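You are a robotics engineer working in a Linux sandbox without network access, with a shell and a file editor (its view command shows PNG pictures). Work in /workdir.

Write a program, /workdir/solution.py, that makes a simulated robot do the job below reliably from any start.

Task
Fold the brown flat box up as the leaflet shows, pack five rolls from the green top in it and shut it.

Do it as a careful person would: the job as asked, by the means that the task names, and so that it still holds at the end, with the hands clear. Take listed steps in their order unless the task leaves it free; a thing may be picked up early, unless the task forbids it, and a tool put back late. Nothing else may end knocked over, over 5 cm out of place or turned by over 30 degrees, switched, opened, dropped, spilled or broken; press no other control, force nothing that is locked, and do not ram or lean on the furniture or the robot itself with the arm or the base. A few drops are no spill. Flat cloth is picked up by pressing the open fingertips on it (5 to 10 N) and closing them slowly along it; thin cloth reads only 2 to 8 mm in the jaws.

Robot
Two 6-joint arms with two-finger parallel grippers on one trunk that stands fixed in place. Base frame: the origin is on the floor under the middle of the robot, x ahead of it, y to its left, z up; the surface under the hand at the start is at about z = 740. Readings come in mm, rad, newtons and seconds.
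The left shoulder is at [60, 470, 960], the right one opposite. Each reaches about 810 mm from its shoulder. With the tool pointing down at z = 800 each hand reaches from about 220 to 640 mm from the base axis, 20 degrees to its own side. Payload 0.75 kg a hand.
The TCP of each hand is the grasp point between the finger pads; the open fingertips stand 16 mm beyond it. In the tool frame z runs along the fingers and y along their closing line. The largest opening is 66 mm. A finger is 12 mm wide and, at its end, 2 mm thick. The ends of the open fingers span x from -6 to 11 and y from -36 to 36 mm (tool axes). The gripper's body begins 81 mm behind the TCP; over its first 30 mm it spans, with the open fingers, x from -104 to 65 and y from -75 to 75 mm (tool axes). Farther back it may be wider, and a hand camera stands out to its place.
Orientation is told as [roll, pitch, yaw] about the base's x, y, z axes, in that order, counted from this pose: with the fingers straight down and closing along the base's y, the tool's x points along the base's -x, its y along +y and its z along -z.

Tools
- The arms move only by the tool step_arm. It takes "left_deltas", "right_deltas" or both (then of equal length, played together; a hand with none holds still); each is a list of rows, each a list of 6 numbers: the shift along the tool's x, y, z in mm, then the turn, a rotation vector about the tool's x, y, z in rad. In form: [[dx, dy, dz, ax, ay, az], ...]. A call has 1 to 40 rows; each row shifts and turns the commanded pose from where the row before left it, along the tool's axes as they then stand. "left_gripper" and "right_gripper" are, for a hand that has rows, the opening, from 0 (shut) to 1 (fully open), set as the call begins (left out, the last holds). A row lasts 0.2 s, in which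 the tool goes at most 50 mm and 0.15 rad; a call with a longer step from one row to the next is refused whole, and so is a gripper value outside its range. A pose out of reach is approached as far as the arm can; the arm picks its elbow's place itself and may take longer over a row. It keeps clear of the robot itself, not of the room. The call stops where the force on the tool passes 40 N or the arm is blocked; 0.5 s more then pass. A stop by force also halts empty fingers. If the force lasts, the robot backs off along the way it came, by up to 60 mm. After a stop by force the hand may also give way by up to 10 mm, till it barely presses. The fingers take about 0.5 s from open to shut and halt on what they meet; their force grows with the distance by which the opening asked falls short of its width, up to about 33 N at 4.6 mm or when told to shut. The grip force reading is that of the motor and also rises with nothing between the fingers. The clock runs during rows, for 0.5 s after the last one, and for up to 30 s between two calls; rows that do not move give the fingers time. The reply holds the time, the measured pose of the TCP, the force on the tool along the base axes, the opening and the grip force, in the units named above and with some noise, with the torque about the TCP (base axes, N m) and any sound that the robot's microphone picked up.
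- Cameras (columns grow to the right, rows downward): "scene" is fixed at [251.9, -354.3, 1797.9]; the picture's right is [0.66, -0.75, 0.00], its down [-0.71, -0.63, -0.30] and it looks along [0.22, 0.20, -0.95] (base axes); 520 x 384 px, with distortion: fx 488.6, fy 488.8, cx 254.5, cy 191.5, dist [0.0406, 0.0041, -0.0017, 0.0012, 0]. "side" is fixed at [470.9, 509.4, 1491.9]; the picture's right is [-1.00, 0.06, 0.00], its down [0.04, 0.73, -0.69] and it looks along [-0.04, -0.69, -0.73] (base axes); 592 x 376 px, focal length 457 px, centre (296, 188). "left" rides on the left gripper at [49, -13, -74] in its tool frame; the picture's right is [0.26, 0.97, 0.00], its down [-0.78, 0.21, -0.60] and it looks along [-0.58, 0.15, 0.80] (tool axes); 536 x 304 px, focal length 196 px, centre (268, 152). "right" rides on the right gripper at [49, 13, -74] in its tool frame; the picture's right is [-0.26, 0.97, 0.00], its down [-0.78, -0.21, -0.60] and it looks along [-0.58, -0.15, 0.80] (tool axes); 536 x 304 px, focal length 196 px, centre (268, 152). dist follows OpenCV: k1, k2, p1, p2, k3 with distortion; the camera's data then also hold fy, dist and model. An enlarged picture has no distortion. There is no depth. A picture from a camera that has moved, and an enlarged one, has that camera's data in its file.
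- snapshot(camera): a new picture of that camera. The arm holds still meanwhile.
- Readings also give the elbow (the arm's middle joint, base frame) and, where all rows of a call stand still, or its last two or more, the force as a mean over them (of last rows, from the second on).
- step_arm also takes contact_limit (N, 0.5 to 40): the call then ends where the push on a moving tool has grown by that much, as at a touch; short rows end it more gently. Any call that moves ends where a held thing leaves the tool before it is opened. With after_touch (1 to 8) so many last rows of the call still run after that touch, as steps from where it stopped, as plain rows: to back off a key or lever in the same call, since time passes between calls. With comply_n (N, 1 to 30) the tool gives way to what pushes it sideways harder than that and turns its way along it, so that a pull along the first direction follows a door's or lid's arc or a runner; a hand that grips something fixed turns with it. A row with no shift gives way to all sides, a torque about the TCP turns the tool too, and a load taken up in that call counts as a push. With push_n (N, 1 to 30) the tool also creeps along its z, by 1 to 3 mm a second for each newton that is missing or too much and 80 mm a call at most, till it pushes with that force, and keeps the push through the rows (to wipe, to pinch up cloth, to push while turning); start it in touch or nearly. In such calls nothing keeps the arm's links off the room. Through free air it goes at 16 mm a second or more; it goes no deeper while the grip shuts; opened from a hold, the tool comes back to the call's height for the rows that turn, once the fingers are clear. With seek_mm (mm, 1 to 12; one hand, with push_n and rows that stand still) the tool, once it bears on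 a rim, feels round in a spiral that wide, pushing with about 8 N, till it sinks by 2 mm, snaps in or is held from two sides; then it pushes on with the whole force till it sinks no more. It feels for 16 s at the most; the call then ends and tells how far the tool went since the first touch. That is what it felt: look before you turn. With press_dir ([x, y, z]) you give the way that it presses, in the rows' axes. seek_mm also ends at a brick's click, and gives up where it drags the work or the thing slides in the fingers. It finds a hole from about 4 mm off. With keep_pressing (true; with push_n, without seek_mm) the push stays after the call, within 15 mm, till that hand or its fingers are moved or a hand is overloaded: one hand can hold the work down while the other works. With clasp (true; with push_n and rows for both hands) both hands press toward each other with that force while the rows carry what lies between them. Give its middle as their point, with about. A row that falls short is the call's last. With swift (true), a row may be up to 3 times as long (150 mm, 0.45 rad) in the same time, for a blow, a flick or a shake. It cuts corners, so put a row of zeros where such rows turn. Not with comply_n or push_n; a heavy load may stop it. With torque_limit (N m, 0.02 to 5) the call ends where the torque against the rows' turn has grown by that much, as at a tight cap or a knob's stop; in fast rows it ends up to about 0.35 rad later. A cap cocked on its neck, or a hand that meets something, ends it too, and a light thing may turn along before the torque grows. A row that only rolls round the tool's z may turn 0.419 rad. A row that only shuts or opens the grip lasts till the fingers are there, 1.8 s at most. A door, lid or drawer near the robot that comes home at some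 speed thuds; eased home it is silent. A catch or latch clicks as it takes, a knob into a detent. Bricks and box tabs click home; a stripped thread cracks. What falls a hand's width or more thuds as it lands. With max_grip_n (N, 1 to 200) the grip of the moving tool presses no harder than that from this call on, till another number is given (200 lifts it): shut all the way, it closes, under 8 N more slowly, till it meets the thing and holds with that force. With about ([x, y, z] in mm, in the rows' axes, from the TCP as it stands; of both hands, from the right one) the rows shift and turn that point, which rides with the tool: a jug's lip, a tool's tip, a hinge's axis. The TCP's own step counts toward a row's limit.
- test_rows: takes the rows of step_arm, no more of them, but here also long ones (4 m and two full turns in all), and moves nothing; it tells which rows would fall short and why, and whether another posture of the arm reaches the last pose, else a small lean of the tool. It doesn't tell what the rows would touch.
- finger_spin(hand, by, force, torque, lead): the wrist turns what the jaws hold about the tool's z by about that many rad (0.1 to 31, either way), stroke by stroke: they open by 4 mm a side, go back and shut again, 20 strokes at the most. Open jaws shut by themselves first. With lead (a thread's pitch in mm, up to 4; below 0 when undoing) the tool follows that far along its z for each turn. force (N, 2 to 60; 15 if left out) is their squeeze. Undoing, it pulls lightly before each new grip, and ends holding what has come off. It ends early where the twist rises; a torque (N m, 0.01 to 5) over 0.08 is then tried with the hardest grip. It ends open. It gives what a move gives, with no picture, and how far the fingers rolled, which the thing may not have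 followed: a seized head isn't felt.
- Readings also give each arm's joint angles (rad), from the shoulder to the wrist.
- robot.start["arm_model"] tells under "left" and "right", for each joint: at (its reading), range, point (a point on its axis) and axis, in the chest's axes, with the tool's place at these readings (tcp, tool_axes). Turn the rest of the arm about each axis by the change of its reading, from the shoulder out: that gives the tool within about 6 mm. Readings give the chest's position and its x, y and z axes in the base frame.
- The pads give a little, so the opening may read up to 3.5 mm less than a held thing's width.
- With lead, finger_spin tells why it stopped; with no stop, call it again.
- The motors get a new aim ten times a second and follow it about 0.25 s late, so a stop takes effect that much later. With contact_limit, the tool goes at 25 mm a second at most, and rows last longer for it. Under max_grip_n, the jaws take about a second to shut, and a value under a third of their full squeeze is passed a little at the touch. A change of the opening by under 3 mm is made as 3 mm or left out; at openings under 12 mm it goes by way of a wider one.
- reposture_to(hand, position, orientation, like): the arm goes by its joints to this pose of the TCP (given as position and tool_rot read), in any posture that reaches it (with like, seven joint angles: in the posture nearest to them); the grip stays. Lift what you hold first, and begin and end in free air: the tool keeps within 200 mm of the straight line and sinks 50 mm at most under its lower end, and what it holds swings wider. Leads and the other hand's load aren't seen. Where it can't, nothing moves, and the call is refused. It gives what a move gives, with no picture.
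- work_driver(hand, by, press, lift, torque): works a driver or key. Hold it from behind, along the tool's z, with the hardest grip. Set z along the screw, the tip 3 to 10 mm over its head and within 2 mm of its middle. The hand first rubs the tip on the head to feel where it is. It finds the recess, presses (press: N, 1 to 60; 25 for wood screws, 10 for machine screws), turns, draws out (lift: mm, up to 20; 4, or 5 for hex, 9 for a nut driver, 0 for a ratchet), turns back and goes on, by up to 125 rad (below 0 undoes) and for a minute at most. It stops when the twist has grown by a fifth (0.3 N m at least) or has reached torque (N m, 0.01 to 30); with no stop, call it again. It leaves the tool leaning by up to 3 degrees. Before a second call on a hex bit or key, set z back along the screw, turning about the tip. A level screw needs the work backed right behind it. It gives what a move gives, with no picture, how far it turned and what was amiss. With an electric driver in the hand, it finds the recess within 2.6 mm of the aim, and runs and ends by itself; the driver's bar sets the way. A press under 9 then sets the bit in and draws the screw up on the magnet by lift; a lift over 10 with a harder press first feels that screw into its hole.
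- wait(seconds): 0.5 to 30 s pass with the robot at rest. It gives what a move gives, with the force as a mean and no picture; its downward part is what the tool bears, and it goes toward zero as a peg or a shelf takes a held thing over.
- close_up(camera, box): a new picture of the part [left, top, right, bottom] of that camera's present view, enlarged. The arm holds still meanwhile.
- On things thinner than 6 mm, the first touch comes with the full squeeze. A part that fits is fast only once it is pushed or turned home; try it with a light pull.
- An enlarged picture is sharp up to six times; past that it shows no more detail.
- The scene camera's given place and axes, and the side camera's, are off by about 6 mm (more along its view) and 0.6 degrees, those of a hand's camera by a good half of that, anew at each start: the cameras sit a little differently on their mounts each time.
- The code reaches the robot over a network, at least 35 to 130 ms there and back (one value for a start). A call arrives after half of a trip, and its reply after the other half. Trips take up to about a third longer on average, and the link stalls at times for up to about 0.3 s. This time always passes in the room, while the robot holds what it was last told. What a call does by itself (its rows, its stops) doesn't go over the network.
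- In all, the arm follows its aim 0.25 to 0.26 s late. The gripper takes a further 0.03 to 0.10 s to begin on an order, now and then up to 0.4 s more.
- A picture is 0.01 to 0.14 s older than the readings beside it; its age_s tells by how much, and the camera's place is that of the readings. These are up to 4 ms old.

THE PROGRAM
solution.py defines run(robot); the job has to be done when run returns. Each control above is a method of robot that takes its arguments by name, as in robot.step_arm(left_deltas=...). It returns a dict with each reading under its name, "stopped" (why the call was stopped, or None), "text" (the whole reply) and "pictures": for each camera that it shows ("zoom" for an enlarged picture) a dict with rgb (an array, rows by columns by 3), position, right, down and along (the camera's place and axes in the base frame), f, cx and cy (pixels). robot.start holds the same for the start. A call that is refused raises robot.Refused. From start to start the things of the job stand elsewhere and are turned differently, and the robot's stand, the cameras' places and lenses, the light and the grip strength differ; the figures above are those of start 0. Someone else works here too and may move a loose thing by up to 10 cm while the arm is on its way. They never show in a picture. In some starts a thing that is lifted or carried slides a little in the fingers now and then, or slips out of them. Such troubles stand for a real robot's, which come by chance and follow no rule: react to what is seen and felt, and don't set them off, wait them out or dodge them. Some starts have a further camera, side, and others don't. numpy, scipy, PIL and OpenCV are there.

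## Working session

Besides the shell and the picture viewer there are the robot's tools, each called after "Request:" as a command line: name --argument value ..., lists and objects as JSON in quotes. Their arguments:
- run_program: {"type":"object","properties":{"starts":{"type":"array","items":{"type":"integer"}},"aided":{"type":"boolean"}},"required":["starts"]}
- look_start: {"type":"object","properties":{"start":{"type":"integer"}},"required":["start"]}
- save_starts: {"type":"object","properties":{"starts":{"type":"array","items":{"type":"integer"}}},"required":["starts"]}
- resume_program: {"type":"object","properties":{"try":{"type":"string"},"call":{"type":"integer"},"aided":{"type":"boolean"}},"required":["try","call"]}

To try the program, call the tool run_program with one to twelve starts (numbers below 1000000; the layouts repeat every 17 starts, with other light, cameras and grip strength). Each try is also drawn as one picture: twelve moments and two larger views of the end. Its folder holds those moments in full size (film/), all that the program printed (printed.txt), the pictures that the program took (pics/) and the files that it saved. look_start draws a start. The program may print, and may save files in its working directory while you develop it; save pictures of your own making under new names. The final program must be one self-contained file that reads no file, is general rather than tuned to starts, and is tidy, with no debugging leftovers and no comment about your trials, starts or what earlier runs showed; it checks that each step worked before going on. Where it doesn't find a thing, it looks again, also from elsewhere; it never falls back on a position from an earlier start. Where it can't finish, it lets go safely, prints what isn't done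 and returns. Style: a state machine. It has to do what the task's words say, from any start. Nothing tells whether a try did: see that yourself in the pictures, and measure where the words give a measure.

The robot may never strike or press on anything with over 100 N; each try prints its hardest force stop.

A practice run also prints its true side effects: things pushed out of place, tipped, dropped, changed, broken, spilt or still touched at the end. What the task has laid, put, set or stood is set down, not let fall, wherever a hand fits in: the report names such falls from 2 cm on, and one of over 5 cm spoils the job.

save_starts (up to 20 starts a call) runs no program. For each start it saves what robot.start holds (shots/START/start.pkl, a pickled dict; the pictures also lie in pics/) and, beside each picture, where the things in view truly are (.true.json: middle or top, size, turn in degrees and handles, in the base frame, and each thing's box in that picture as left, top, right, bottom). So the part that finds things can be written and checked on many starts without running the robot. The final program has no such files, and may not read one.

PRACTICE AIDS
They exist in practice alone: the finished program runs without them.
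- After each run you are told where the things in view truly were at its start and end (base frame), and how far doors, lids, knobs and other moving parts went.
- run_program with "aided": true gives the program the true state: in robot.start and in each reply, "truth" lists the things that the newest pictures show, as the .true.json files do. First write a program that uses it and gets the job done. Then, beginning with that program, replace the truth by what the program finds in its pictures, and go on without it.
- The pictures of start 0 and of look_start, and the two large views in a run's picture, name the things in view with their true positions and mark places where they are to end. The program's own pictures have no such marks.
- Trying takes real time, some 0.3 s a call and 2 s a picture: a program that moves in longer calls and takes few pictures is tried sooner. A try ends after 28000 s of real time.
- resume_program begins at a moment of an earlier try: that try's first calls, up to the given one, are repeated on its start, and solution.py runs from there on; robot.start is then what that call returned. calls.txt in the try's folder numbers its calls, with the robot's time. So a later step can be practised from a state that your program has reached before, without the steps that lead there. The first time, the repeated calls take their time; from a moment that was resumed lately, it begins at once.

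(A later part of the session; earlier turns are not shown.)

View /workdir/tmp/m.png

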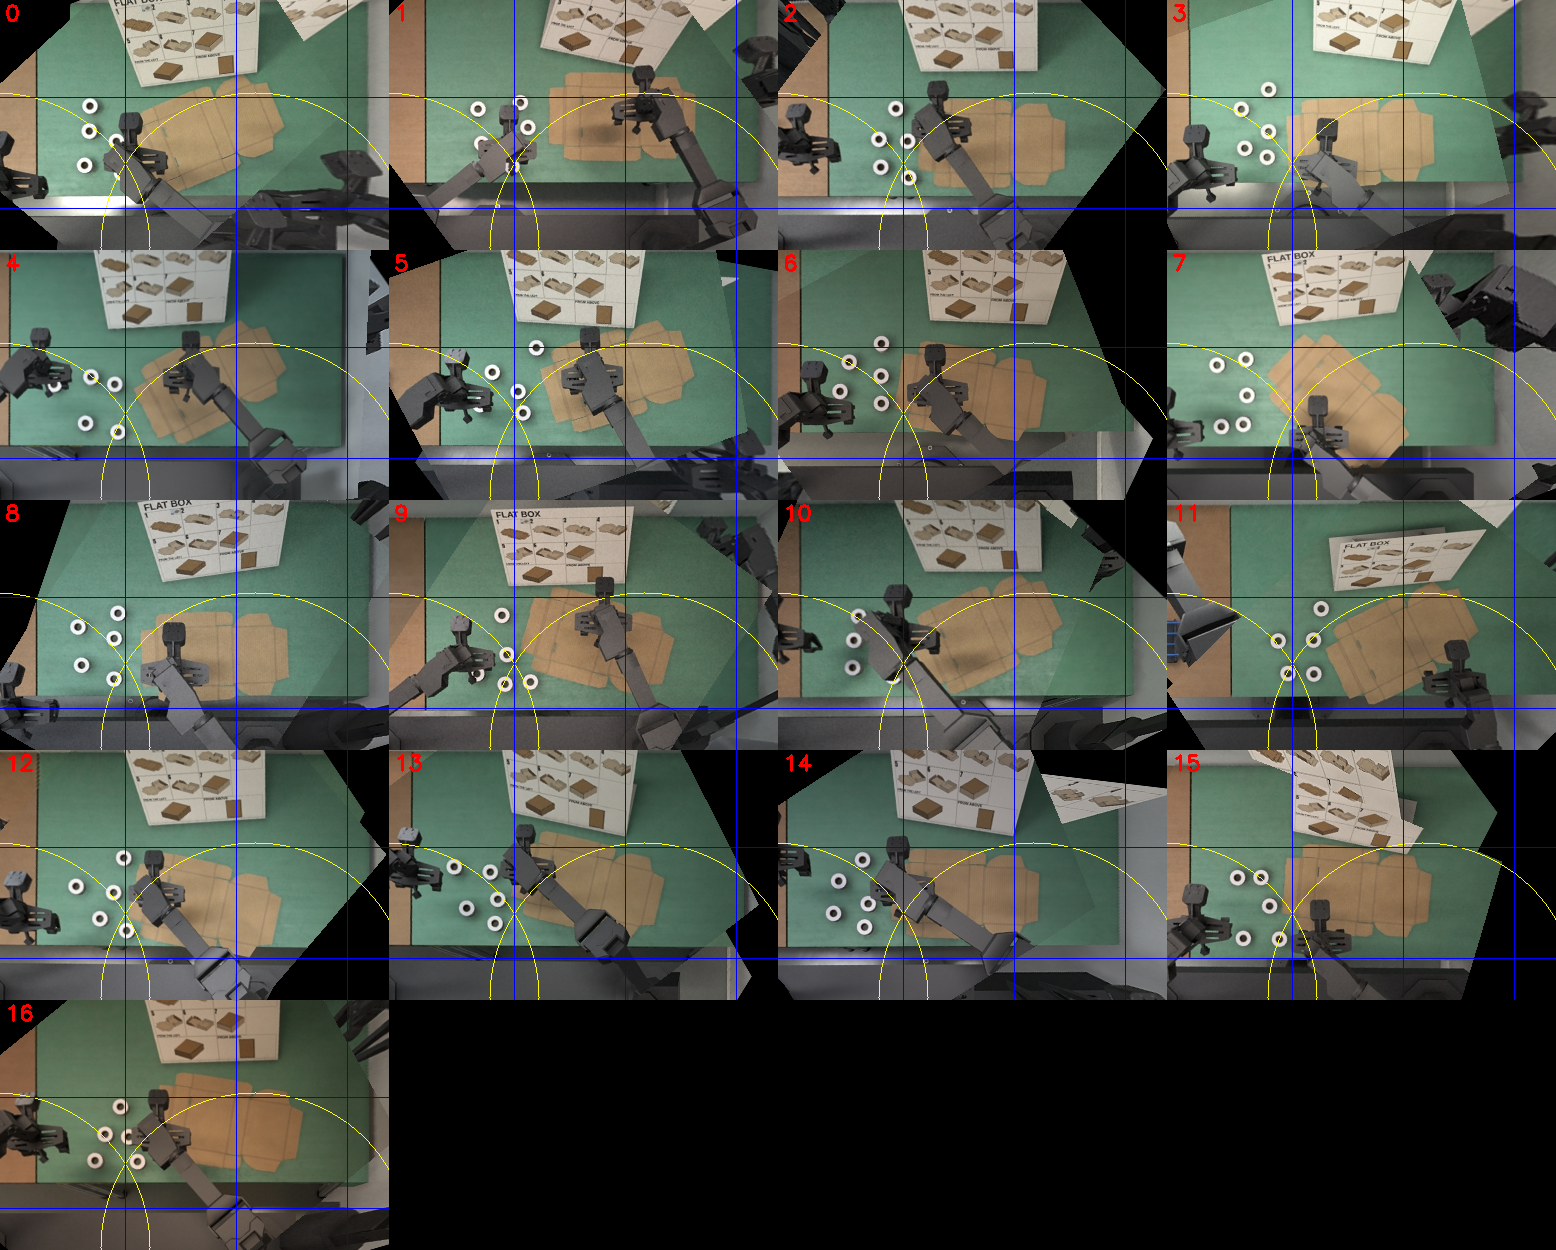

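```bash
cd /workdir; ls; ls dev runs; wc -l dev/*.py; cat dev/geo.py
```

```text
dev
last.sh
pics
runs
shots
solution.py
start0
tmp
dev:
an1.py
an2.py
an3.py
an4.py
arm.py
build.py
dbg.py
e1.py
e2.py
e3.py
geo.py
lib0.py
mont.py
rect.py
rect2.py
rob0.py
top.py
util.py
vis.py
world.py

runs:
002_start4
003_start15
004_start14
005_start14
006_start14
007_start14
   20 dev/an1.py
    8 dev/an2.py
   56 dev/an3.py
   32 dev/an4.py
  151 dev/arm.py
    7 dev/build.py
   38 dev/dbg.py
   39 dev/e1.py
   27 dev/e2.py
   22 dev/e3.py
  159 dev/geo.py
   15 dev/lib0.py
   19 dev/mont.py
   29 dev/rect.py
   23 dev/rect2.py
   30 dev/rob0.py
   21 dev/top.py
   17 dev/util.py
  238 dev/vis.py
   98 dev/world.py
 1049 total
import math
import time

import cv2
import numpy as np
from scipy.spatial.transform import Rotation

DOWN = np.diag([-1.0, 1.0, -1.0])
EX, EY, EZ = np.eye(3)
TABLE_Z = 740.0
CARD = 2.7


def vec(*xs):
    return np.array(xs, float)


def unit(v):
    return np.asarray(v, float) / np.linalg.norm(v)


def turn(rotvec):
    return cv2.Rodrigues(np.asarray(rotvec, float))[0]


def turn_deg(axis, degrees):
    return turn(unit(axis) * math.radians(degrees))


def rotvec_of(rot):
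    return Rotation.from_matrix(rot).as_rotvec()


def frame(rot=None, pos=None):
    t = np.eye(4)
    if rot is not None:
        t[:3, :3] = rot
    if pos is not None:
        t[:3, 3] = pos
    return t


def inverse(t):
    return frame(t[:3, :3].T, -t[:3, :3].T @ t[:3, 3])


def apply(t, points):
    return np.asarray(points, float) @ t[:3, :3].T + t[:3, 3]


def about(point, rot):
    point = np.asarray(point, float)
    return frame(rot, point - rot @ point)


def shift(*xyz):
    return frame(pos=vec(*xyz))


def flat_frame(x, y, yaw, z=TABLE_Z):
    return frame(turn(EZ * yaw), vec(x, y, z))


def yaw_of(t):
    return math.atan2(t[1, 0], t[0, 0])


# ---- box
def mirrored(half):
    return half + [(-u, v) for u, v in reversed(half)]


def make_panels():
    panels = {
        "base": (None, (0, 0), (1, 0), mirrored([(106.5, -81.6), (106.5, 81.6)])),
        "front": ("base", (0, 81.6), (1, 0), mirrored([(108.0, 81.6), (108.0, 134.5)])),
        "rim": ("front", (0, 134.5), (1, 0), mirrored([(103.8, 134.5), (103.8, 141.5)])),
        "inner": ("rim", (0, 141.5), (1, 0), mirrored([(103.6, 141.5), (100.9, 192.0)])),
        "back": ("base", (0, -81.6), (-1, 0), mirrored([(106.6, -134.4), (106.6, -81.6)])),
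        "lid": ("back", (0, -134.4), (-1, 0), mirrored([(102.6, -288.4), (102.6, -134.4)])),
        "tuck": ("lid", (0, -288.2), (-1, 0), mirrored([(85.8, -333.3), (97.6, -288.2)])),
    }
    for s, side in ((1, "far"), (-1, "near")):
        def outline(points):
            return [(s * u, v) for u, v in points][::s]
        panels[side + " side"] = ("base", (s * 106.5, 0), (0, -s),
                                  outline([(106.5, -79.0), (159.7, -79.0), (159.7, 79.0), (106.5, 79.0)]))
        for e, end in ((1, "front"), (-1, "back")):
            ear = [(109.7, 78.2), (157.7, 78.2), (157.7, 118.2), (147.7, 137.9), (109.7, 137.9)]
            panels[f"{side} {end} ear"] = (side + " side", (0, e * 78.2), (e, 0),
                                           outline([(u, e * v) for u, v in ear][::e]))
        panels[side + " wing"] = ("lid", (s * 102.2, 0), (0, -s),
                                  outline([(102.2, -280.9), (146.9, -264.1), (146.9, -190.6), (138.1, -173.0),
                                           (129.2, -159.5), (120.2, -149.6), (111.3, -143.5), (102.2, -141.3)]))
    return panels


PANELS = make_panels()


def panel_frames(angles):
    frames = {}
    for name, (parent, point, axis, _) in PANELS.items():
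        if parent is None:
            frames[name] = shift(0, 0, CARD / 2)
        else:
            frames[name] = frames[parent] @ about(vec(*point, 0), turn_deg(vec(*axis, 0), angles.get(name, 0.0)))
    return frames


# ---- arm
UPPER, FORE, HAND, CROOK = 305.9, 300.0, 199.7, 0.1974
SHOULDER = {"left": vec(60, 470, 960), "right": vec(60, -470, 960)}
Q_LOW = vec(-3.054, -1.815, 0.035, -3.054, -1.833, -3.054)
Q_HIGH = vec(3.054, 1.222, 3.107, 3.054, 2.199, 3.054)


def arm_frames(hand, q):
    """Frames of the six links; the last is the TCP."""
    s = 1.0 if hand == "right" else -1.0
    t1 = frame(turn(EZ * s * q[0]), SHOULDER[hand])
    t2 = t1 @ frame(turn(EY * q[1]))
    t3 = t2 @ shift(UPPER * math.sin(CROOK), 0, UPPER * math.cos(CROOK)) @ frame(turn(EY * q[2]))
    t4 = t3 @ shift(0, 0, FORE) @ frame(turn(EZ * s * q[3]))
    t5 = t4 @ frame(turn(EY * q[4]))
    t6 = t5 @ frame(turn(EZ * s * q[5])) @ shift(0, 0, HAND)
    return t1, t2, t3, t4, t5, t6


def joints_for(hand, tool, near=None):
    s = 1.0 if hand == "right" else -1.0
    w = tool[:3, 3] - HAND * tool[:3, 2] - SHOULDER[hand]
    d = np.linalg.norm(w)
    if d > UPPER + FORE - 0.5 or d < 60:
        return None
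    azimuth = math.atan2(w[1], w[0])
    lean = math.atan2(math.hypot(w[0], w[1]), w[2]) - math.acos((UPPER ** 2 + d * d - FORE ** 2) / (2 * UPPER * d))
    bend = math.pi - math.acos((UPPER ** 2 + FORE ** 2 - d * d) / (2 * UPPER * FORE))
    r = (turn(EZ * azimuth) @ turn(EY * (lean + bend))).T @ tool[:3, :3]
    pitch = math.acos(np.clip(r[2, 2], -1, 1))
    options = []
    for k in (1, -1):
        roll = math.atan2(k * r[1, 2], k * r[0, 2])
        spin = math.atan2(k * r[2, 1], -k * r[2, 0])
        options.append(vec(s * azimuth, lean - CROOK, bend + CROOK, s * roll, k * pitch, s * spin))
    if near is None:
        return options[0]
    return min(options, key=lambda q: np.abs(q - near)[3:].sum())


def jacobian(hand, q):
    """Shift (mm) and turn of the TCP for each radian of each joint."""
    s = 1.0 if hand == "right" else -1.0
    links = arm_frames(hand, q)
    columns = []
    for link, axis in zip(links, (s * EZ, EY, EY, s * EZ, EY, s * EZ)):
        a = link[:3, :3] @ axis
        columns.append(np.concatenate([np.cross(a, links[-1][:3, 3] - link[:3, 3]), a]))
    return np.array(columns).T
```

```bash
cd /workdir/dev; cat vis.py rob0.py
```

```text
from geo import *


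class View:
    """One picture with its camera."""

    def __init__(self, picture):
        self.rgb = np.ascontiguousarray(picture["rgb"])
        right, down = unit(picture["right"]), np.asarray(picture["down"], float)
        down = unit(down - right * (down @ right))
        self.pose = frame(np.column_stack([right, down, np.cross(right, down)]), picture["position"])
        self.f = vec(picture["f"], picture.get("fy", picture["f"]))
        self.centre = vec(picture["cx"], picture["cy"]) - 0.5
        self.dist = np.asarray(picture.get("dist", np.zeros(5)), float)
        self.size = self.rgb.shape[1::-1]
        smooth = cv2.GaussianBlur(self.rgb.astype(np.float32), (0, 0), 0.8) + 4.0
        self.light = smooth[..., 1]
        self.red = np.log(smooth[..., 0] / smooth[..., 1])
        self.blue = np.log(smooth[..., 2] / smooth[..., 1])

    def pixels(self, points):
        """Pixel places of points given in the camera's frame."""
        xy = points[..., :2] / np.maximum(points[..., 2:], 1.0)
        if self.dist.any():
            k1, k2, p1, p2, k3 = self.dist[:5]
            x, y = np.clip(xy[..., 0], -3, 3), np.clip(xy[..., 1], -3, 3)
            r2 = x * x + y * y
            g = 1 + r2 * (k1 + r2 * (k2 + r2 * k3))
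            xy = np.stack([x * g + 2 * p1 * x * y + p2 * (r2 + 2 * x * x),
                           y * g + p1 * (r2 + 2 * y * y) + 2 * p2 * x * y], -1)
        return xy * self.f + self.centre

    def project(self, points):
        return self.pixels(apply(inverse(self.pose), points))

    def on_plane(self, pixels, z):
        k = np.array([[self.f[0], 0, self.centre[0]], [0, self.f[1], self.centre[1]], [0, 0, 1]])
        xy = cv2.undistortPoints(np.asarray(pixels, float).reshape(-1, 1, 2), k, self.dist).reshape(-1, 2)
        rays = np.column_stack([xy, np.ones(len(xy))]) @ self.pose[:3, :3].T
        return self.pose[:3, 3] + rays * ((z - self.pose[2, 3]) / rays[:, 2:])

    def inside(self, pixels, margin=1.0):
        return ((pixels > margin) & (pixels < vec(*self.size) - 1 - margin)).all(-1)

    def sample(self, layer, pixels):
        p = np.asarray(pixels, np.float32)
        shape = p.shape[:-1]
        p = p.reshape(shape[0], -1, 2)
        return cv2.remap(layer, p[..., 0], p[..., 1], cv2.INTER_LINEAR, borderMode=cv2.BORDER_REPLICATE).reshape(shape)


def make_rim_points(spacing=4.0):
    """Points along each panel's edges, with the edge's direction."""
    rims = {}
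    for name, (_, _, _, outline) in PANELS.items():
        corners = np.array(outline, float)
        points, ways = [], []
        for a, b in zip(corners, np.roll(corners, -1, 0)):
            length = np.linalg.norm(b - a)
            for t in (np.arange(int(length / spacing)) + 0.5) / max(1, int(length / spacing)):
                p = a + t * (b - a)
                if name == "inner" and p[1] > 190 and 38 < abs(p[0]) < 78:
                    continue
                points.append([*p, 0.0])
                ways.append([*(b - a) / length, 0.0])
        rims[name] = np.array(points), np.array(ways)
    return rims


RIMS = make_rim_points()


def panel_corners(name, placed):
    corners = np.array(PANELS[name][3], float)
    return [apply(placed, np.column_stack([corners, np.full(len(corners), z)])) for z in (-CARD / 2, CARD / 2)]


def clipped(polygon, nearest=8.0):
    out = []
    for a, b in zip(polygon, np.roll(polygon, -1, 0)):
        if a[2] >= nearest:
            out.append(a)
        if (a[2] >= nearest) != (b[2] >= nearest):
            out.append(a + (b - a) * (nearest - a[2]) / (b[2] - a[2]))
    return np.array(out).reshape(-1, 3)


def box_mask(view, box_in_camera, angles):
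    mask = np.zeros(view.size[::-1], np.uint8)
    for name, placed in panel_frames(angles).items():
        corners = np.vstack([clipped(c) for c in panel_corners(name, box_in_camera @ placed)])
        if len(corners) >= 3:
            hull = cv2.convexHull((np.clip(view.pixels(corners), -8000, 8000) * 8).astype(np.int32))
            cv2.fillConvexPoly(mask, hull, 1, shift=3)
    return mask


def outline_matches(view, box_in_camera, angles, reach_mm):
    """Where the card meets the green top near the model's outline: (panel, point on it, pixel, normal, px per mm)."""
    mask = box_mask(view, box_in_camera, angles)
    found = []
    for name, placed in panel_frames(angles).items():
        t = box_in_camera @ placed
        points, ways = RIMS[name]
        mid = apply(t, points)
        keep = (mid[:, 2] > 25) & view.inside(view.pixels(mid), 3)
        if not keep.any():
            continue
        points, ways, mid = points[keep], ways[keep], mid[keep]
        along = view.pixels(apply(t, points + ways)) - view.pixels(mid)
        normal = np.column_stack([along[:, 1], -along[:, 0]]) / np.maximum(np.linalg.norm(along, axis=1), 1e-6)[:, None]
        scale = view.f[0] / mid[:, 2]
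        for sign in (1, -1):
            n = sign * normal
            rise = ((view.pixels(apply(t, points + EZ)) - view.pixels(mid)) * n).sum(1)
            edge = points + np.outer(np.sign(rise), EZ) * CARD / 2
            at = view.pixels(apply(t, edge))
            probes = at[:, None] + n[:, None] * (1.5 + np.outer(scale, [0.5, 2.0, 4.0]))[..., None]
            free = np.flatnonzero(view.sample(mask, probes).max(1) == 0)
            if not len(free):
                continue
            half = np.maximum(reach_mm * scale[free], 2.0) + 3.0
            steps = np.outer(half, np.linspace(-1, 1, 49))
            line = at[free, None] + n[free, None] * steps[..., None]
            red, blue = view.sample(view.red, line), view.sample(view.blue, line)
            seen = view.inside(line, 0)
            gap = np.clip(np.round(2.6 / (half / 24)), 1, 14).astype(int)
            for k, i in enumerate(free):
                g, r = gap[k], red[k]
                drop = r[:-2 * g] - r[2 * g:]
                good = (drop > 0.27) & (r[:-2 * g] > 0.06) & (r[2 * g:] < -0.1) & (blue[k, :-2 * g] < -0.17)
                good &= seen[k, :-2 * g] & seen[k, 2 * g:]
                if not good.any():
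                    continue
                j = int(np.argmax(np.where(good, drop - 0.15 * np.abs(np.arange(len(drop)) + g - 24) / 24, -9)))
                part = np.clip((r[j:j + 2 * g + 1] - r[j + 2 * g]) / drop[j], 0, 1)
                offset = steps[k, j] + (part.sum() - 0.5) * half[k] / 24
                found.append((name, edge[i], at[i] + n[i] * offset, n[i], scale[i]))
    return found


def nudge(x):
    return frame(turn(x[3:6]), x[:3])


def solve_robust(residuals, x, sigma, centre=None, scale=1.0, rounds=4):
    """Gauss-Newton with Cauchy weights and a Gaussian prior; returns the estimate, its covariance and the residuals."""
    centre = np.zeros(len(x)) if centre is None else centre
    prior = np.diag(1 / sigma ** 2)
    for _ in range(rounds):
        r = residuals(x)
        jac = np.column_stack([(residuals(x + 1e-3 * s * e) - r) / (1e-3 * s) for s, e in zip(sigma, np.eye(len(x)))])
        w = 1 / (1 + (r / scale) ** 2) / scale ** 2
        info = jac.T @ (jac * w[:, None]) + prior
        x = x - np.linalg.solve(info, jac.T @ (w * r) + prior @ (x - centre))
    return x, np.linalg.inv(info), residuals(x)


def match_residuals(view, matches):
    names = sorted({m[0] for m in matches})
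    groups = [(n, np.array([i for i, m in enumerate(matches) if m[0] == n])) for n in names]
    points, pixels, normals, scales = (np.array([m[k] for m in matches]) for k in (1, 2, 3, 4))
    unit_px = np.maximum(scales, 1.5)

    def residuals(box_in_camera, frames):
        placed = np.empty_like(points)
        for name, rows in groups:
            placed[rows] = apply(box_in_camera @ frames[name], points[rows])
        return ((view.pixels(placed) - pixels) * normals).sum(1) / unit_px
    return residuals


def fit_camera(view, box, angles, reaches=(14, 8, 4, 2, 2), sig=(10, 0.06)):
    """Camera pose (base frame) that makes the box's outline fit."""
    x = np.zeros(6)
    sigma = vec(*[sig[0]] * 3, *[sig[1]] * 3)
    frames = panel_frames(angles)
    for reach in reaches:
        m = outline_matches(view, inverse(view.pose @ nudge(x)) @ box, angles, reach)
        if len(m) < 10:
            return None
        res = match_residuals(view, m)
        x, cov, r = solve_robust(lambda y: res(inverse(view.pose @ nudge(y)) @ box, frames), x, sigma, scale=reach / 4)
    return view.pose @ nudge(x), cov, r, m


def draw(view, box_in_camera, angles, matches=(), k=2):
    im = cv2.resize(view.rgb[:, :, ::-1], None, fx=k, fy=k, interpolation=cv2.INTER_CUBIC)
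    for name, placed in panel_frames(angles).items():
        for z in (CARD / 2,):
            p = apply(box_in_camera @ placed, RIMS[name][0] + EZ * z)
            for u in (view.pixels(p[p[:, 2] > 10]) + 0.5) * k - 0.5:
                if np.abs(u).max() < 5000:
                    cv2.circle(im, (int(u[0] * 8), int(u[1] * 8)), 6, (255, 0, 0), -1, cv2.LINE_AA, 3)
    for m in matches:
        u = (m[2] + 0.5) * k - 0.5
        cv2.circle(im, (int(u[0] * 8), int(u[1] * 8)), 7, (0, 0, 255), -1, cv2.LINE_AA, 3)
    return im


TIP_X, TIP_Z = 2.6, 16.0


def finger_edges(side, width):
    """Points on the outline of one fingertip as its hand camera sees it (tool frame), with the outline's direction."""
    y = width / 2
    a, b, c = vec(-2.1, side * y, TIP_Z), vec(7.2, side * y, TIP_Z), vec(7.2, side * (y + 3.1), TIP_Z)
    from_a, from_c = vec(-0.35, side * 0.1, -1), vec(0.22, side * 0.39, -1)
    backs = np.arange(3, 30, 2.5)
    points = [a + (b - a) * t for t in (0.25, 0.4, 0.6, 0.75)] + [a + from_a * t for t in backs] + [c + from_c * t for t in backs]
    return np.array(points), np.array([EX] * 4 + [-from_a] * len(backs) + [from_c] * len(backs))


def fit_mount(view, mount, width):
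    """The hand camera's true place on the tool, from where it sees the open fingertips."""
    x = np.zeros(6)
    for reach in (14, 8, 4, 2, 2):
        into = inverse(mount @ nudge(x))
        matches = []
        for side in (1, -1):
            points, ways = finger_edges(side, width)
            at = view.pixels(apply(into, points))
            along = view.pixels(apply(into, points + ways)) - at
            normals = side * np.column_stack([along[:, 1], -along[:, 0]]) / np.linalg.norm(along, axis=1)[:, None]
            steps = np.arange(-reach - 3, reach + 3.01, 0.25)
            for p, u, n, line in zip(points, at, normals, view.sample(view.light, at[:, None] + normals[:, None] * steps[:, None])):
                dark, bright = line[:-20], line[20:]
                score = np.where((dark < 0.55 * bright) & (dark < 70), (bright - dark) / (dark + 20), 0)
                j = int(np.argmax(score))
                if score[j] > 0.6:
                    part = np.clip((bright[j] - line[j:j + 21]) / (bright[j] - dark[j]), 0, 1)
                    matches.append((p, u + n * (steps[j] + (part.sum() - 0.5) * 0.25), n))
        if len(matches) < 30:
            return None
        points, pixels, normals = (np.array(column) for column in zip(*matches))
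        x, _, r = solve_robust(lambda y: ((view.pixels(apply(inverse(mount @ nudge(y)), points)) - pixels) * normals).sum(1),
                               x, vec(2.5, 2.5, 4, 0.005, 0.005, 0.005), scale=reach / 5)
    return mount @ nudge(x) if (np.abs(r) < 0.5).sum() >= 36 else None
from vis import *
import pickle


def pose_read(reading, hand):
    return frame(Rotation.from_euler("xyz", reading[hand + "_tool_rot"]).as_matrix() @ DOWN, reading[hand + "_position"])


def between(a, b, t):
    return frame(a[:3, :3] @ turn(t * rotvec_of(a[:3, :3].T @ b[:3, :3])), a[:3, 3] + t * (b[:3, 3] - a[:3, 3]))


def spaced(poses, step, twist):
    out = []
    for a, b in zip(poses, poses[1:]):
        d = inverse(a) @ b
        n = max(1, math.ceil(np.linalg.norm(d[:3, 3]) / step - 1e-6), math.ceil(np.linalg.norm(rotvec_of(d[:3, :3])) / twist - 1e-6))
        out += [between(a, b, (i + 1) / n) for i in range(n)]
    return out


def row_of(a, b):
    d = inverse(a) @ b
    return [float(x) for x in (*d[:3, 3], *rotvec_of(d[:3, :3]))]


def tool_at(pos, z, y):
    z = unit(z)
    y = unit(np.asarray(y, float) - z * (np.asarray(y, float) @ z))
    return frame(np.column_stack([np.cross(y, z), y, z]), pos)
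```

```bash
cd /workdir/dev; cat world.py arm.py dbg.py e3.py
```

```text
from rob0 import *

HINGES = [name for name in PANELS if name != "base"]
POSE = slice(0, 3)
FOLDS = slice(3, 3 + len(HINGES))
FIXED_CAMERA = {"scene": slice(17, 23), "side": slice(23, 29)}
JOINT_OFFSET = {"left": slice(29, 35), "right": slice(35, 41)}
PLAY = {"left": slice(41, 47), "right": slice(47, 53)}
MOUNT_TURN = {"left": slice(53, 56), "right": slice(56, 59)}
PLAY_SIGMA = vec(0.6, 0.6, 0.6, 0.002, 0.002, 0.002)


class World:
    """Kalman estimate of the box (place and folds), of the arms' joint offsets and of the cameras' mounts."""

    def __init__(self):
        self.x = np.zeros(59)
        sigma = np.zeros(59)
        sigma[POSE], sigma[FOLDS] = (30, 30, 0.1), 0.05
        for part in FIXED_CAMERA.values():
            sigma[part] = (6, 6, 10, 0.01, 0.01, 0.01)
        for hand in SHOULDER:
            sigma[JOINT_OFFSET[hand]] = (0.015, 0.015, 0.02, 0.04, 0.04, 0.04)
            sigma[PLAY[hand]], sigma[MOUNT_TURN[hand]] = PLAY_SIGMA, 0.005
        self.cov = np.diag(sigma ** 2)
        self.mount = {}

    def box(self, x=None):
        return flat_frame(*(self.x if x is None else x)[POSE])

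    def angles(self, x=None):
        return dict(zip(HINGES, (self.x if x is None else x)[FOLDS]))

    def angle(self, name):
        return self.x[FOLDS.start + HINGES.index(name)]

    def reset(self, index, value, sigma):
        self.x[index] = value
        self.cov[index, :] = self.cov[:, index] = 0
        self.cov[index, index] = sigma ** 2

    def expect(self, name, angle, sigma):
        self.reset(FOLDS.start + HINGES.index(name), angle, sigma)

    def loosen(self, mm, degrees):
        self.cov[POSE, POSE] += np.diag(vec(mm, mm, math.radians(degrees)) ** 2)

    def hand_moved(self, hand):
        for i, sigma in enumerate(PLAY_SIGMA):
            self.reset(PLAY[hand].start + i, 0.0, sigma)

    def tool(self, hand, q, x=None):
        x = self.x if x is None else x
        return arm_frames(hand, q + x[JOINT_OFFSET[hand]])[-1]

    def camera(self, view, x=None):
        x = self.x if x is None else x
        if view.name in FIXED_CAMERA:
            return view.given @ nudge(x[FIXED_CAMERA[view.name]])
        hand = view.name
        return (self.tool(hand, view.joints, x) @ nudge(x[PLAY[hand]])
                @ about(vec(TIP_X, 0, TIP_Z), turn(x[MOUNT_TURN[hand]])) @ self.mount[hand])

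    def box_in(self, view, x=None):
        return inverse(self.camera(view, x)) @ self.box(x)

    def update(self, view, reaches=(8, 4, 2, 1.5), noise=0.5):
        """Fits the box's outline in one picture; returns the matches that agree."""
        parts = [POSE, FOLDS] + ([FIXED_CAMERA[view.name]] if view.name in FIXED_CAMERA else
                                 [JOINT_OFFSET[view.name], PLAY[view.name], MOUNT_TURN[view.name]])
        index = np.concatenate([np.arange(p.start, p.stop) for p in parts])
        steps = np.sqrt(np.diag(self.cov)) * 1e-3
        prior = np.linalg.inv(self.cov)
        x = self.x.copy()
        for reach in reaches:
            matches = outline_matches(view, self.box_in(view, x), self.angles(x), reach)
            if len(matches) < 12:
                return []
            misfit = match_residuals(view, matches)
            frames, placed = panel_frames(self.angles(x)), self.box_in(view, x)
            r0 = misfit(placed, frames)
            jac = np.zeros((len(r0), len(x)))
            for i in index:
                y = x.copy()
                y[i] += steps[i]
                is_fold = FOLDS.start <= i < FOLDS.stop
                moved = misfit(placed, panel_frames(self.angles(y))) if is_fold else misfit(self.box_in(view, y), frames)
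                jac[:, i] = (moved - r0) / steps[i]
            x0, scale = x.copy(), max(reach / 4, 0.4)
            for _ in range(4):
                r = r0 + jac @ (x - x0)
                w = 1 / (1 + (r / scale) ** 2) / max(scale, noise) ** 2
                info = jac.T @ (jac * w[:, None]) + prior
                x = x - np.linalg.solve(info, jac.T @ (w * r) + prior @ (x - self.x))
        self.x, self.cov = x, np.linalg.inv(info)
        self.cov = (self.cov + self.cov.T) / 2
        view.pose = self.camera(view)
        return [m for m, e in zip(matches, r) if abs(e) < 0.7]
from world import *

LEVER = vec(450, 450, 350, 200, 200, 40)


class Arm:
    """One arm, driven in joint space with a lead that cancels the joints' friction."""

    def __init__(self, hand, world, reading):
        self.hand, self.world = hand, world
        self.q = None
        self.read(reading)
        self.sent = pose_read(reading, hand)
        self.aim = self.q.copy()
        self.way = np.zeros(6)
        self.lag = np.zeros(6)
        self.learned = {1: np.zeros(6), -1: np.zeros(6)}

    def read(self, reading):
        listed = np.delete(reading[self.hand + "_joint angles"], 2)
        q = joints_for(self.hand, pose_read(reading, self.hand), listed)
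        self.q = listed if q is None or abs(listed[4]) < 0.1 else q
        self.width = reading[self.hand + "_width"]
        self.force = np.array(reading[self.hand + "_ft_force"])

    @property
    def pose(self):
        return self.world.tool(self.hand, self.q)

    def joints(self, pose, near=None):
        offset = self.world.x[JOINT_OFFSET[self.hand]]
        q = joints_for(self.hand, pose, (self.aim if near is None else near) + offset)
        return None if q is None else q - offset

    def friction_lag(self, q, way):
        reach = np.linalg.norm(apply(arm_frames(self.hand, q)[-1], vec(0, 0, -90))[:2] - SHOULDER[self.hand][:2])
        forward = vec(-4, -17, -6, -3, -7, -4) * 1e-3 + self.learned[1]
        backward = vec(3, max(12 + 0.1 * (reach - 280), 12), 10, 4, 3, 3) * 1e-3 + self.learned[-1]
        return np.where(way > 0, forward, backward)

    def commands(self, poses, step, twist):
        """Commanded poses that carry the tool through the true poses."""
        out = []
        self.run_up = np.zeros(6)
        for pose in spaced([self.world.tool(self.hand, self.aim)] + list(poses), step, twist):
            q = self.joints(pose)
            if q is None:
                raise RuntimeError("out of reach")
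            dq = q - self.aim
            way = np.where(dq == 0, self.way, np.sign(dq))
            self.run_up = np.where(way == self.way, self.run_up, 0) + np.abs(dq)
            limit = 8 * np.abs(dq)
            self.lag += np.clip(self.friction_lag(q, way) - self.lag, -limit, limit)
            self.aim, self.way = q, way
            out.append(arm_frames(self.hand, q - self.lag)[-1])
        return out

    def learn(self):
        miss = self.q - self.aim
        for j in np.flatnonzero(self.run_up > 0.02):
            self.learned[int(self.way[j])][j] += 0.4 * np.clip(miss[j], -0.015, 0.015)

    def correction(self):
        """The next commanded pose that takes up what is left of the joints' misses."""
        miss = self.aim - self.q
        for j in np.flatnonzero(np.abs(miss) * LEVER > 0.5):
            way = np.sign(miss[j])
            ahead = self.q[j] - (self.aim[j] - self.lag[j])
            usual = self.friction_lag(self.aim, np.full(6, way))[j]
            if way != self.way[j] or way * (ahead - usual) > 0.004:
                self.lag[j] = usual + way * 0.002
            else:
                self.lag[j] -= 0.8 * miss[j]
            self.way[j] = way
        return arm_frames(self.hand, self.aim - self.lag)[-1]

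    def miss(self):
        d = inverse(self.world.tool(self.hand, self.aim)) @ self.pose
        return np.linalg.norm(apply(d, vec(0, 0, TIP_Z)) - vec(0, 0, TIP_Z)), math.degrees(np.linalg.norm(rotvec_of(d[:3, :3])))


class Rig:
    """The robot with its arms and cameras."""

    def __init__(self, robot):
        self.robot = robot
        self.world = World()
        self.arms = {hand: Arm(hand, self.world, robot.start) for hand in SHOULDER}
        self.reply = robot.start

    def send(self, hand, commanded, width=None, **options):
        arm = self.arms[hand]
        poses = []
        for a, b in zip([arm.sent] + commanded, commanded):
            poses += spaced([a, b], 48, 0.14)
        if width is not None:
            options[hand + "_gripper"] = float(np.clip(width / 66, 0, 1))
        for i in range(0, len(poses), 40):
            part = poses[i:i + 40]
            options[hand + "_deltas"] = [row_of(a, b) for a, b in zip([arm.sent] + part, part)]
            self.reply = self.robot.step_arm(**options)
            arm.sent = part[-1]
            for each in self.arms.values():
                each.read(self.reply)
            if self.reply["stopped"]:
                print("STOPPED", self.reply["stopped"])
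                arm.sent = pose_read(self.reply, hand)
                arm.aim, arm.lag = arm.q.copy(), np.zeros(6)
                break
        self.world.hand_moved(hand)
        return self.reply

    def move(self, hand, poses, width=None, step=30.0, twist=0.11, free=True, settle=0, tolerance=1.0, **options):
        arm = self.arms[hand]
        self.send(hand, arm.commands(poses if isinstance(poses, list) else [poses], step, twist), width, **options)
        if free:
            arm.learn()
        for _ in range(settle):
            mm, degrees = arm.miss()
            if mm < tolerance and degrees < 0.5 * tolerance:
                break
            self.send(hand, [arm.correction()])

    def grip(self, hand, width, rows=2, **options):
        return self.send(hand, [self.arms[hand].sent] * rows, width, **options)

    def view(self, name, picture):
        view = View(picture)
        view.name, view.given = name, view.pose
        if name in self.arms:
            arm = self.arms[name]
            view.joints = arm.q.copy()
            if name not in self.world.mount:
                mount = fit_mount(view, inverse(pose_read(self.reply, name)) @ view.given, arm.width)
                if mount is None:
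                    return None
                self.world.mount[name] = mount
        view.pose = self.world.camera(view)
        return view

    def look(self, name):
        self.seen = self.robot.snapshot(camera=name)
        return self.view(name, self.seen["pictures"][name])

    def zoom(self, name, points):
        """A close-up from a fixed camera of the part that holds the points."""
        whole = self.view(name, self.robot.start["pictures"][name])
        at = whole.project(points)
        box = np.clip([*at.min(0), *at.max(0)], 0, [*whole.size] * 2)
        self.seen = self.robot.close_up(camera=name, box=[int(v) for v in box])
        return self.view(name, self.seen["pictures"]["zoom"])
from arm import *
np.set_printoptions(linewidth=200,suppress=True,precision=1)
SHORT={'right side':'near side','left side':'far side','right front ear':'near front ear','left front ear':'far front ear','right back ear':'near back ear','left back ear':'far back ear','front wall':'front','wall top':'rim','inner wall':'inner','back wall':'back','lid':'lid','right lid wing':'near wing','left lid wing':'far wing'}
def truth(reply):
    out={}
    for t in reply.get('truth',[]):
        n=t['name']
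        if n=='brown flat box': out['box']=(*t['centre'],(t['yaw']+360)%360-180,t['tilt'])
        elif 'now' in t and n.startswith('brown'): out[SHORT.get(n[15:],n[15:])]=t['now']
    return out
def brief(n): return ''.join(w[0] for w in n.split()).upper() if ' ' in n else n
def say(rig,label,hand='right'):
    a=rig.arms[hand]; B=inverse(rig.world.box()); T=B@a.pose
    tips=[apply(T,[TIP_X,s*a.width/2,TIP_Z]) for s in (-1,1)]
    tr=truth(rig.reply)
    snd=[l for l in rig.reply['text'].split('\n') if ':' not in l or 'sound' in l or 'heard' in l]
    print(f"{rig.reply['t']:.0f} {label}: tips{tips[0]}{tips[1]} w{a.width:.1f} g{rig.reply[hand+'_grasp_force']:.1f} F{np.round(B[:3,:3]@a.force)}",
          ' '.join(f'{brief(k)}={v:.0f}' for k,v in sorted(tr.items()) if k!='box' and abs(v)>0.4), ' '.join(f'{v:.0f}' for v in tr.get('box',())), *snd)
def shot(rig,name,cam='scene',centre=(0,0,20),half=170):
    B=rig.world.box()
    pts=apply(B,[np.array(centre)+half*vec(np.cos(a),np.sin(a),0) for a in np.arange(0,6.28,0.5)])
    v=rig.zoom(cam,pts); cv2.imwrite(name+'.png',v.rgb[:,:,::-1]); return v
def hand_shot(rig,name,hand='right'):
    v=rig.look(hand); cv2.imwrite(name+'.png',v.rgb[:,:,::-1]); return v
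def aided_start(robot):
    rig=Rig(robot); W=rig.world
    b=truth(robot.start)['box']; W.x[POSE]=b[0],b[1],np.radians(b[3])
    W.cov[POSE,POSE]=np.diag([1,1,0.01**2])
    for cam in ('scene','right'):
        v=rig.view(cam,robot.start['pictures'][cam]); print(cam,len(W.update(v,(24,16,8,4,2,1.5))))
    rig.move('left',frame(DOWN,[300,400,1050]))
    B=W.box()
    for p,yaw,tilt in (((-60,-120,130),80,(0,0)),((-20,0,110),20,(20,0)),((-100,-30,110),90,(-10,15))):
        rig.move('right',B@frame(turn(np.radians([*tilt,0]))@turn_deg(EZ,yaw)@DOWN,p))
        print(len(W.update(rig.look('right'),(12,8,4,2,1.5))),np.degrees(W.x[JOINT_OFFSET['right']]),W.x[POSE],rig.arms['right'].miss())
    return rig
def save(rig,name):
    pickle.dump((rig.world,rig.arms),open(name,'wb'))
from dbg import *
def run(robot):
    rig=aided_start(robot); W=rig.world; A=rig.arms['right']; h='right'
    B=W.box()
    def at(inner,tilt,w,s=-1):
        R=turn_deg(EY,tilt)@turn_deg(EZ,90)@DOWN
        return B@frame(R,np.array(inner)-R@vec(TIP_X,s*w/2,TIP_Z))
    for s,u,g,tmax in ((-1,-96,10,45),(1,96,16,45)):
        t0=s*1.8
        rig.move(h,at((u,0,60),t0,66,s),66,max_grip_n=200)
        rig.move(h,at((u,0,25),t0,66,s),settle=3)
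        W.loosen(5,1);W.update(rig.look(h)); B=W.box()
        rig.move(h,at((u,0,8),t0,66,s),step=5,settle=4); say(rig,'hover')
        rig.move(h,at((u,0,-6),t0,66,s),step=3,free=False); say(rig,f'down')
        rig.grip(h,30,rows=1,max_grip_n=g); say(rig,'grip')
        for t in range(5,tmax+1,5):
            rig.move(h,at((u,0,-6),-s*t,A.width,s),twist=0.04,step=5,free=False); say(rig,f't{t}')
        hand_shot(rig,f'a{s}'); shot(rig,f'b{s}')
        rig.grip(h,66,rows=3,max_grip_n=200); say(rig,'open')
        rig.move(h,at((u,0,70),-s*tmax,66,s),step=10); say(rig,'up'); shot(rig,f'c{s}')
        for k in range(3): rig.reply=robot.wait(seconds=10); say(rig,'wait')
        W.expect('near side' if s<0 else 'far side',truth(rig.reply)['near side' if s<0 else 'far side'],2)
```

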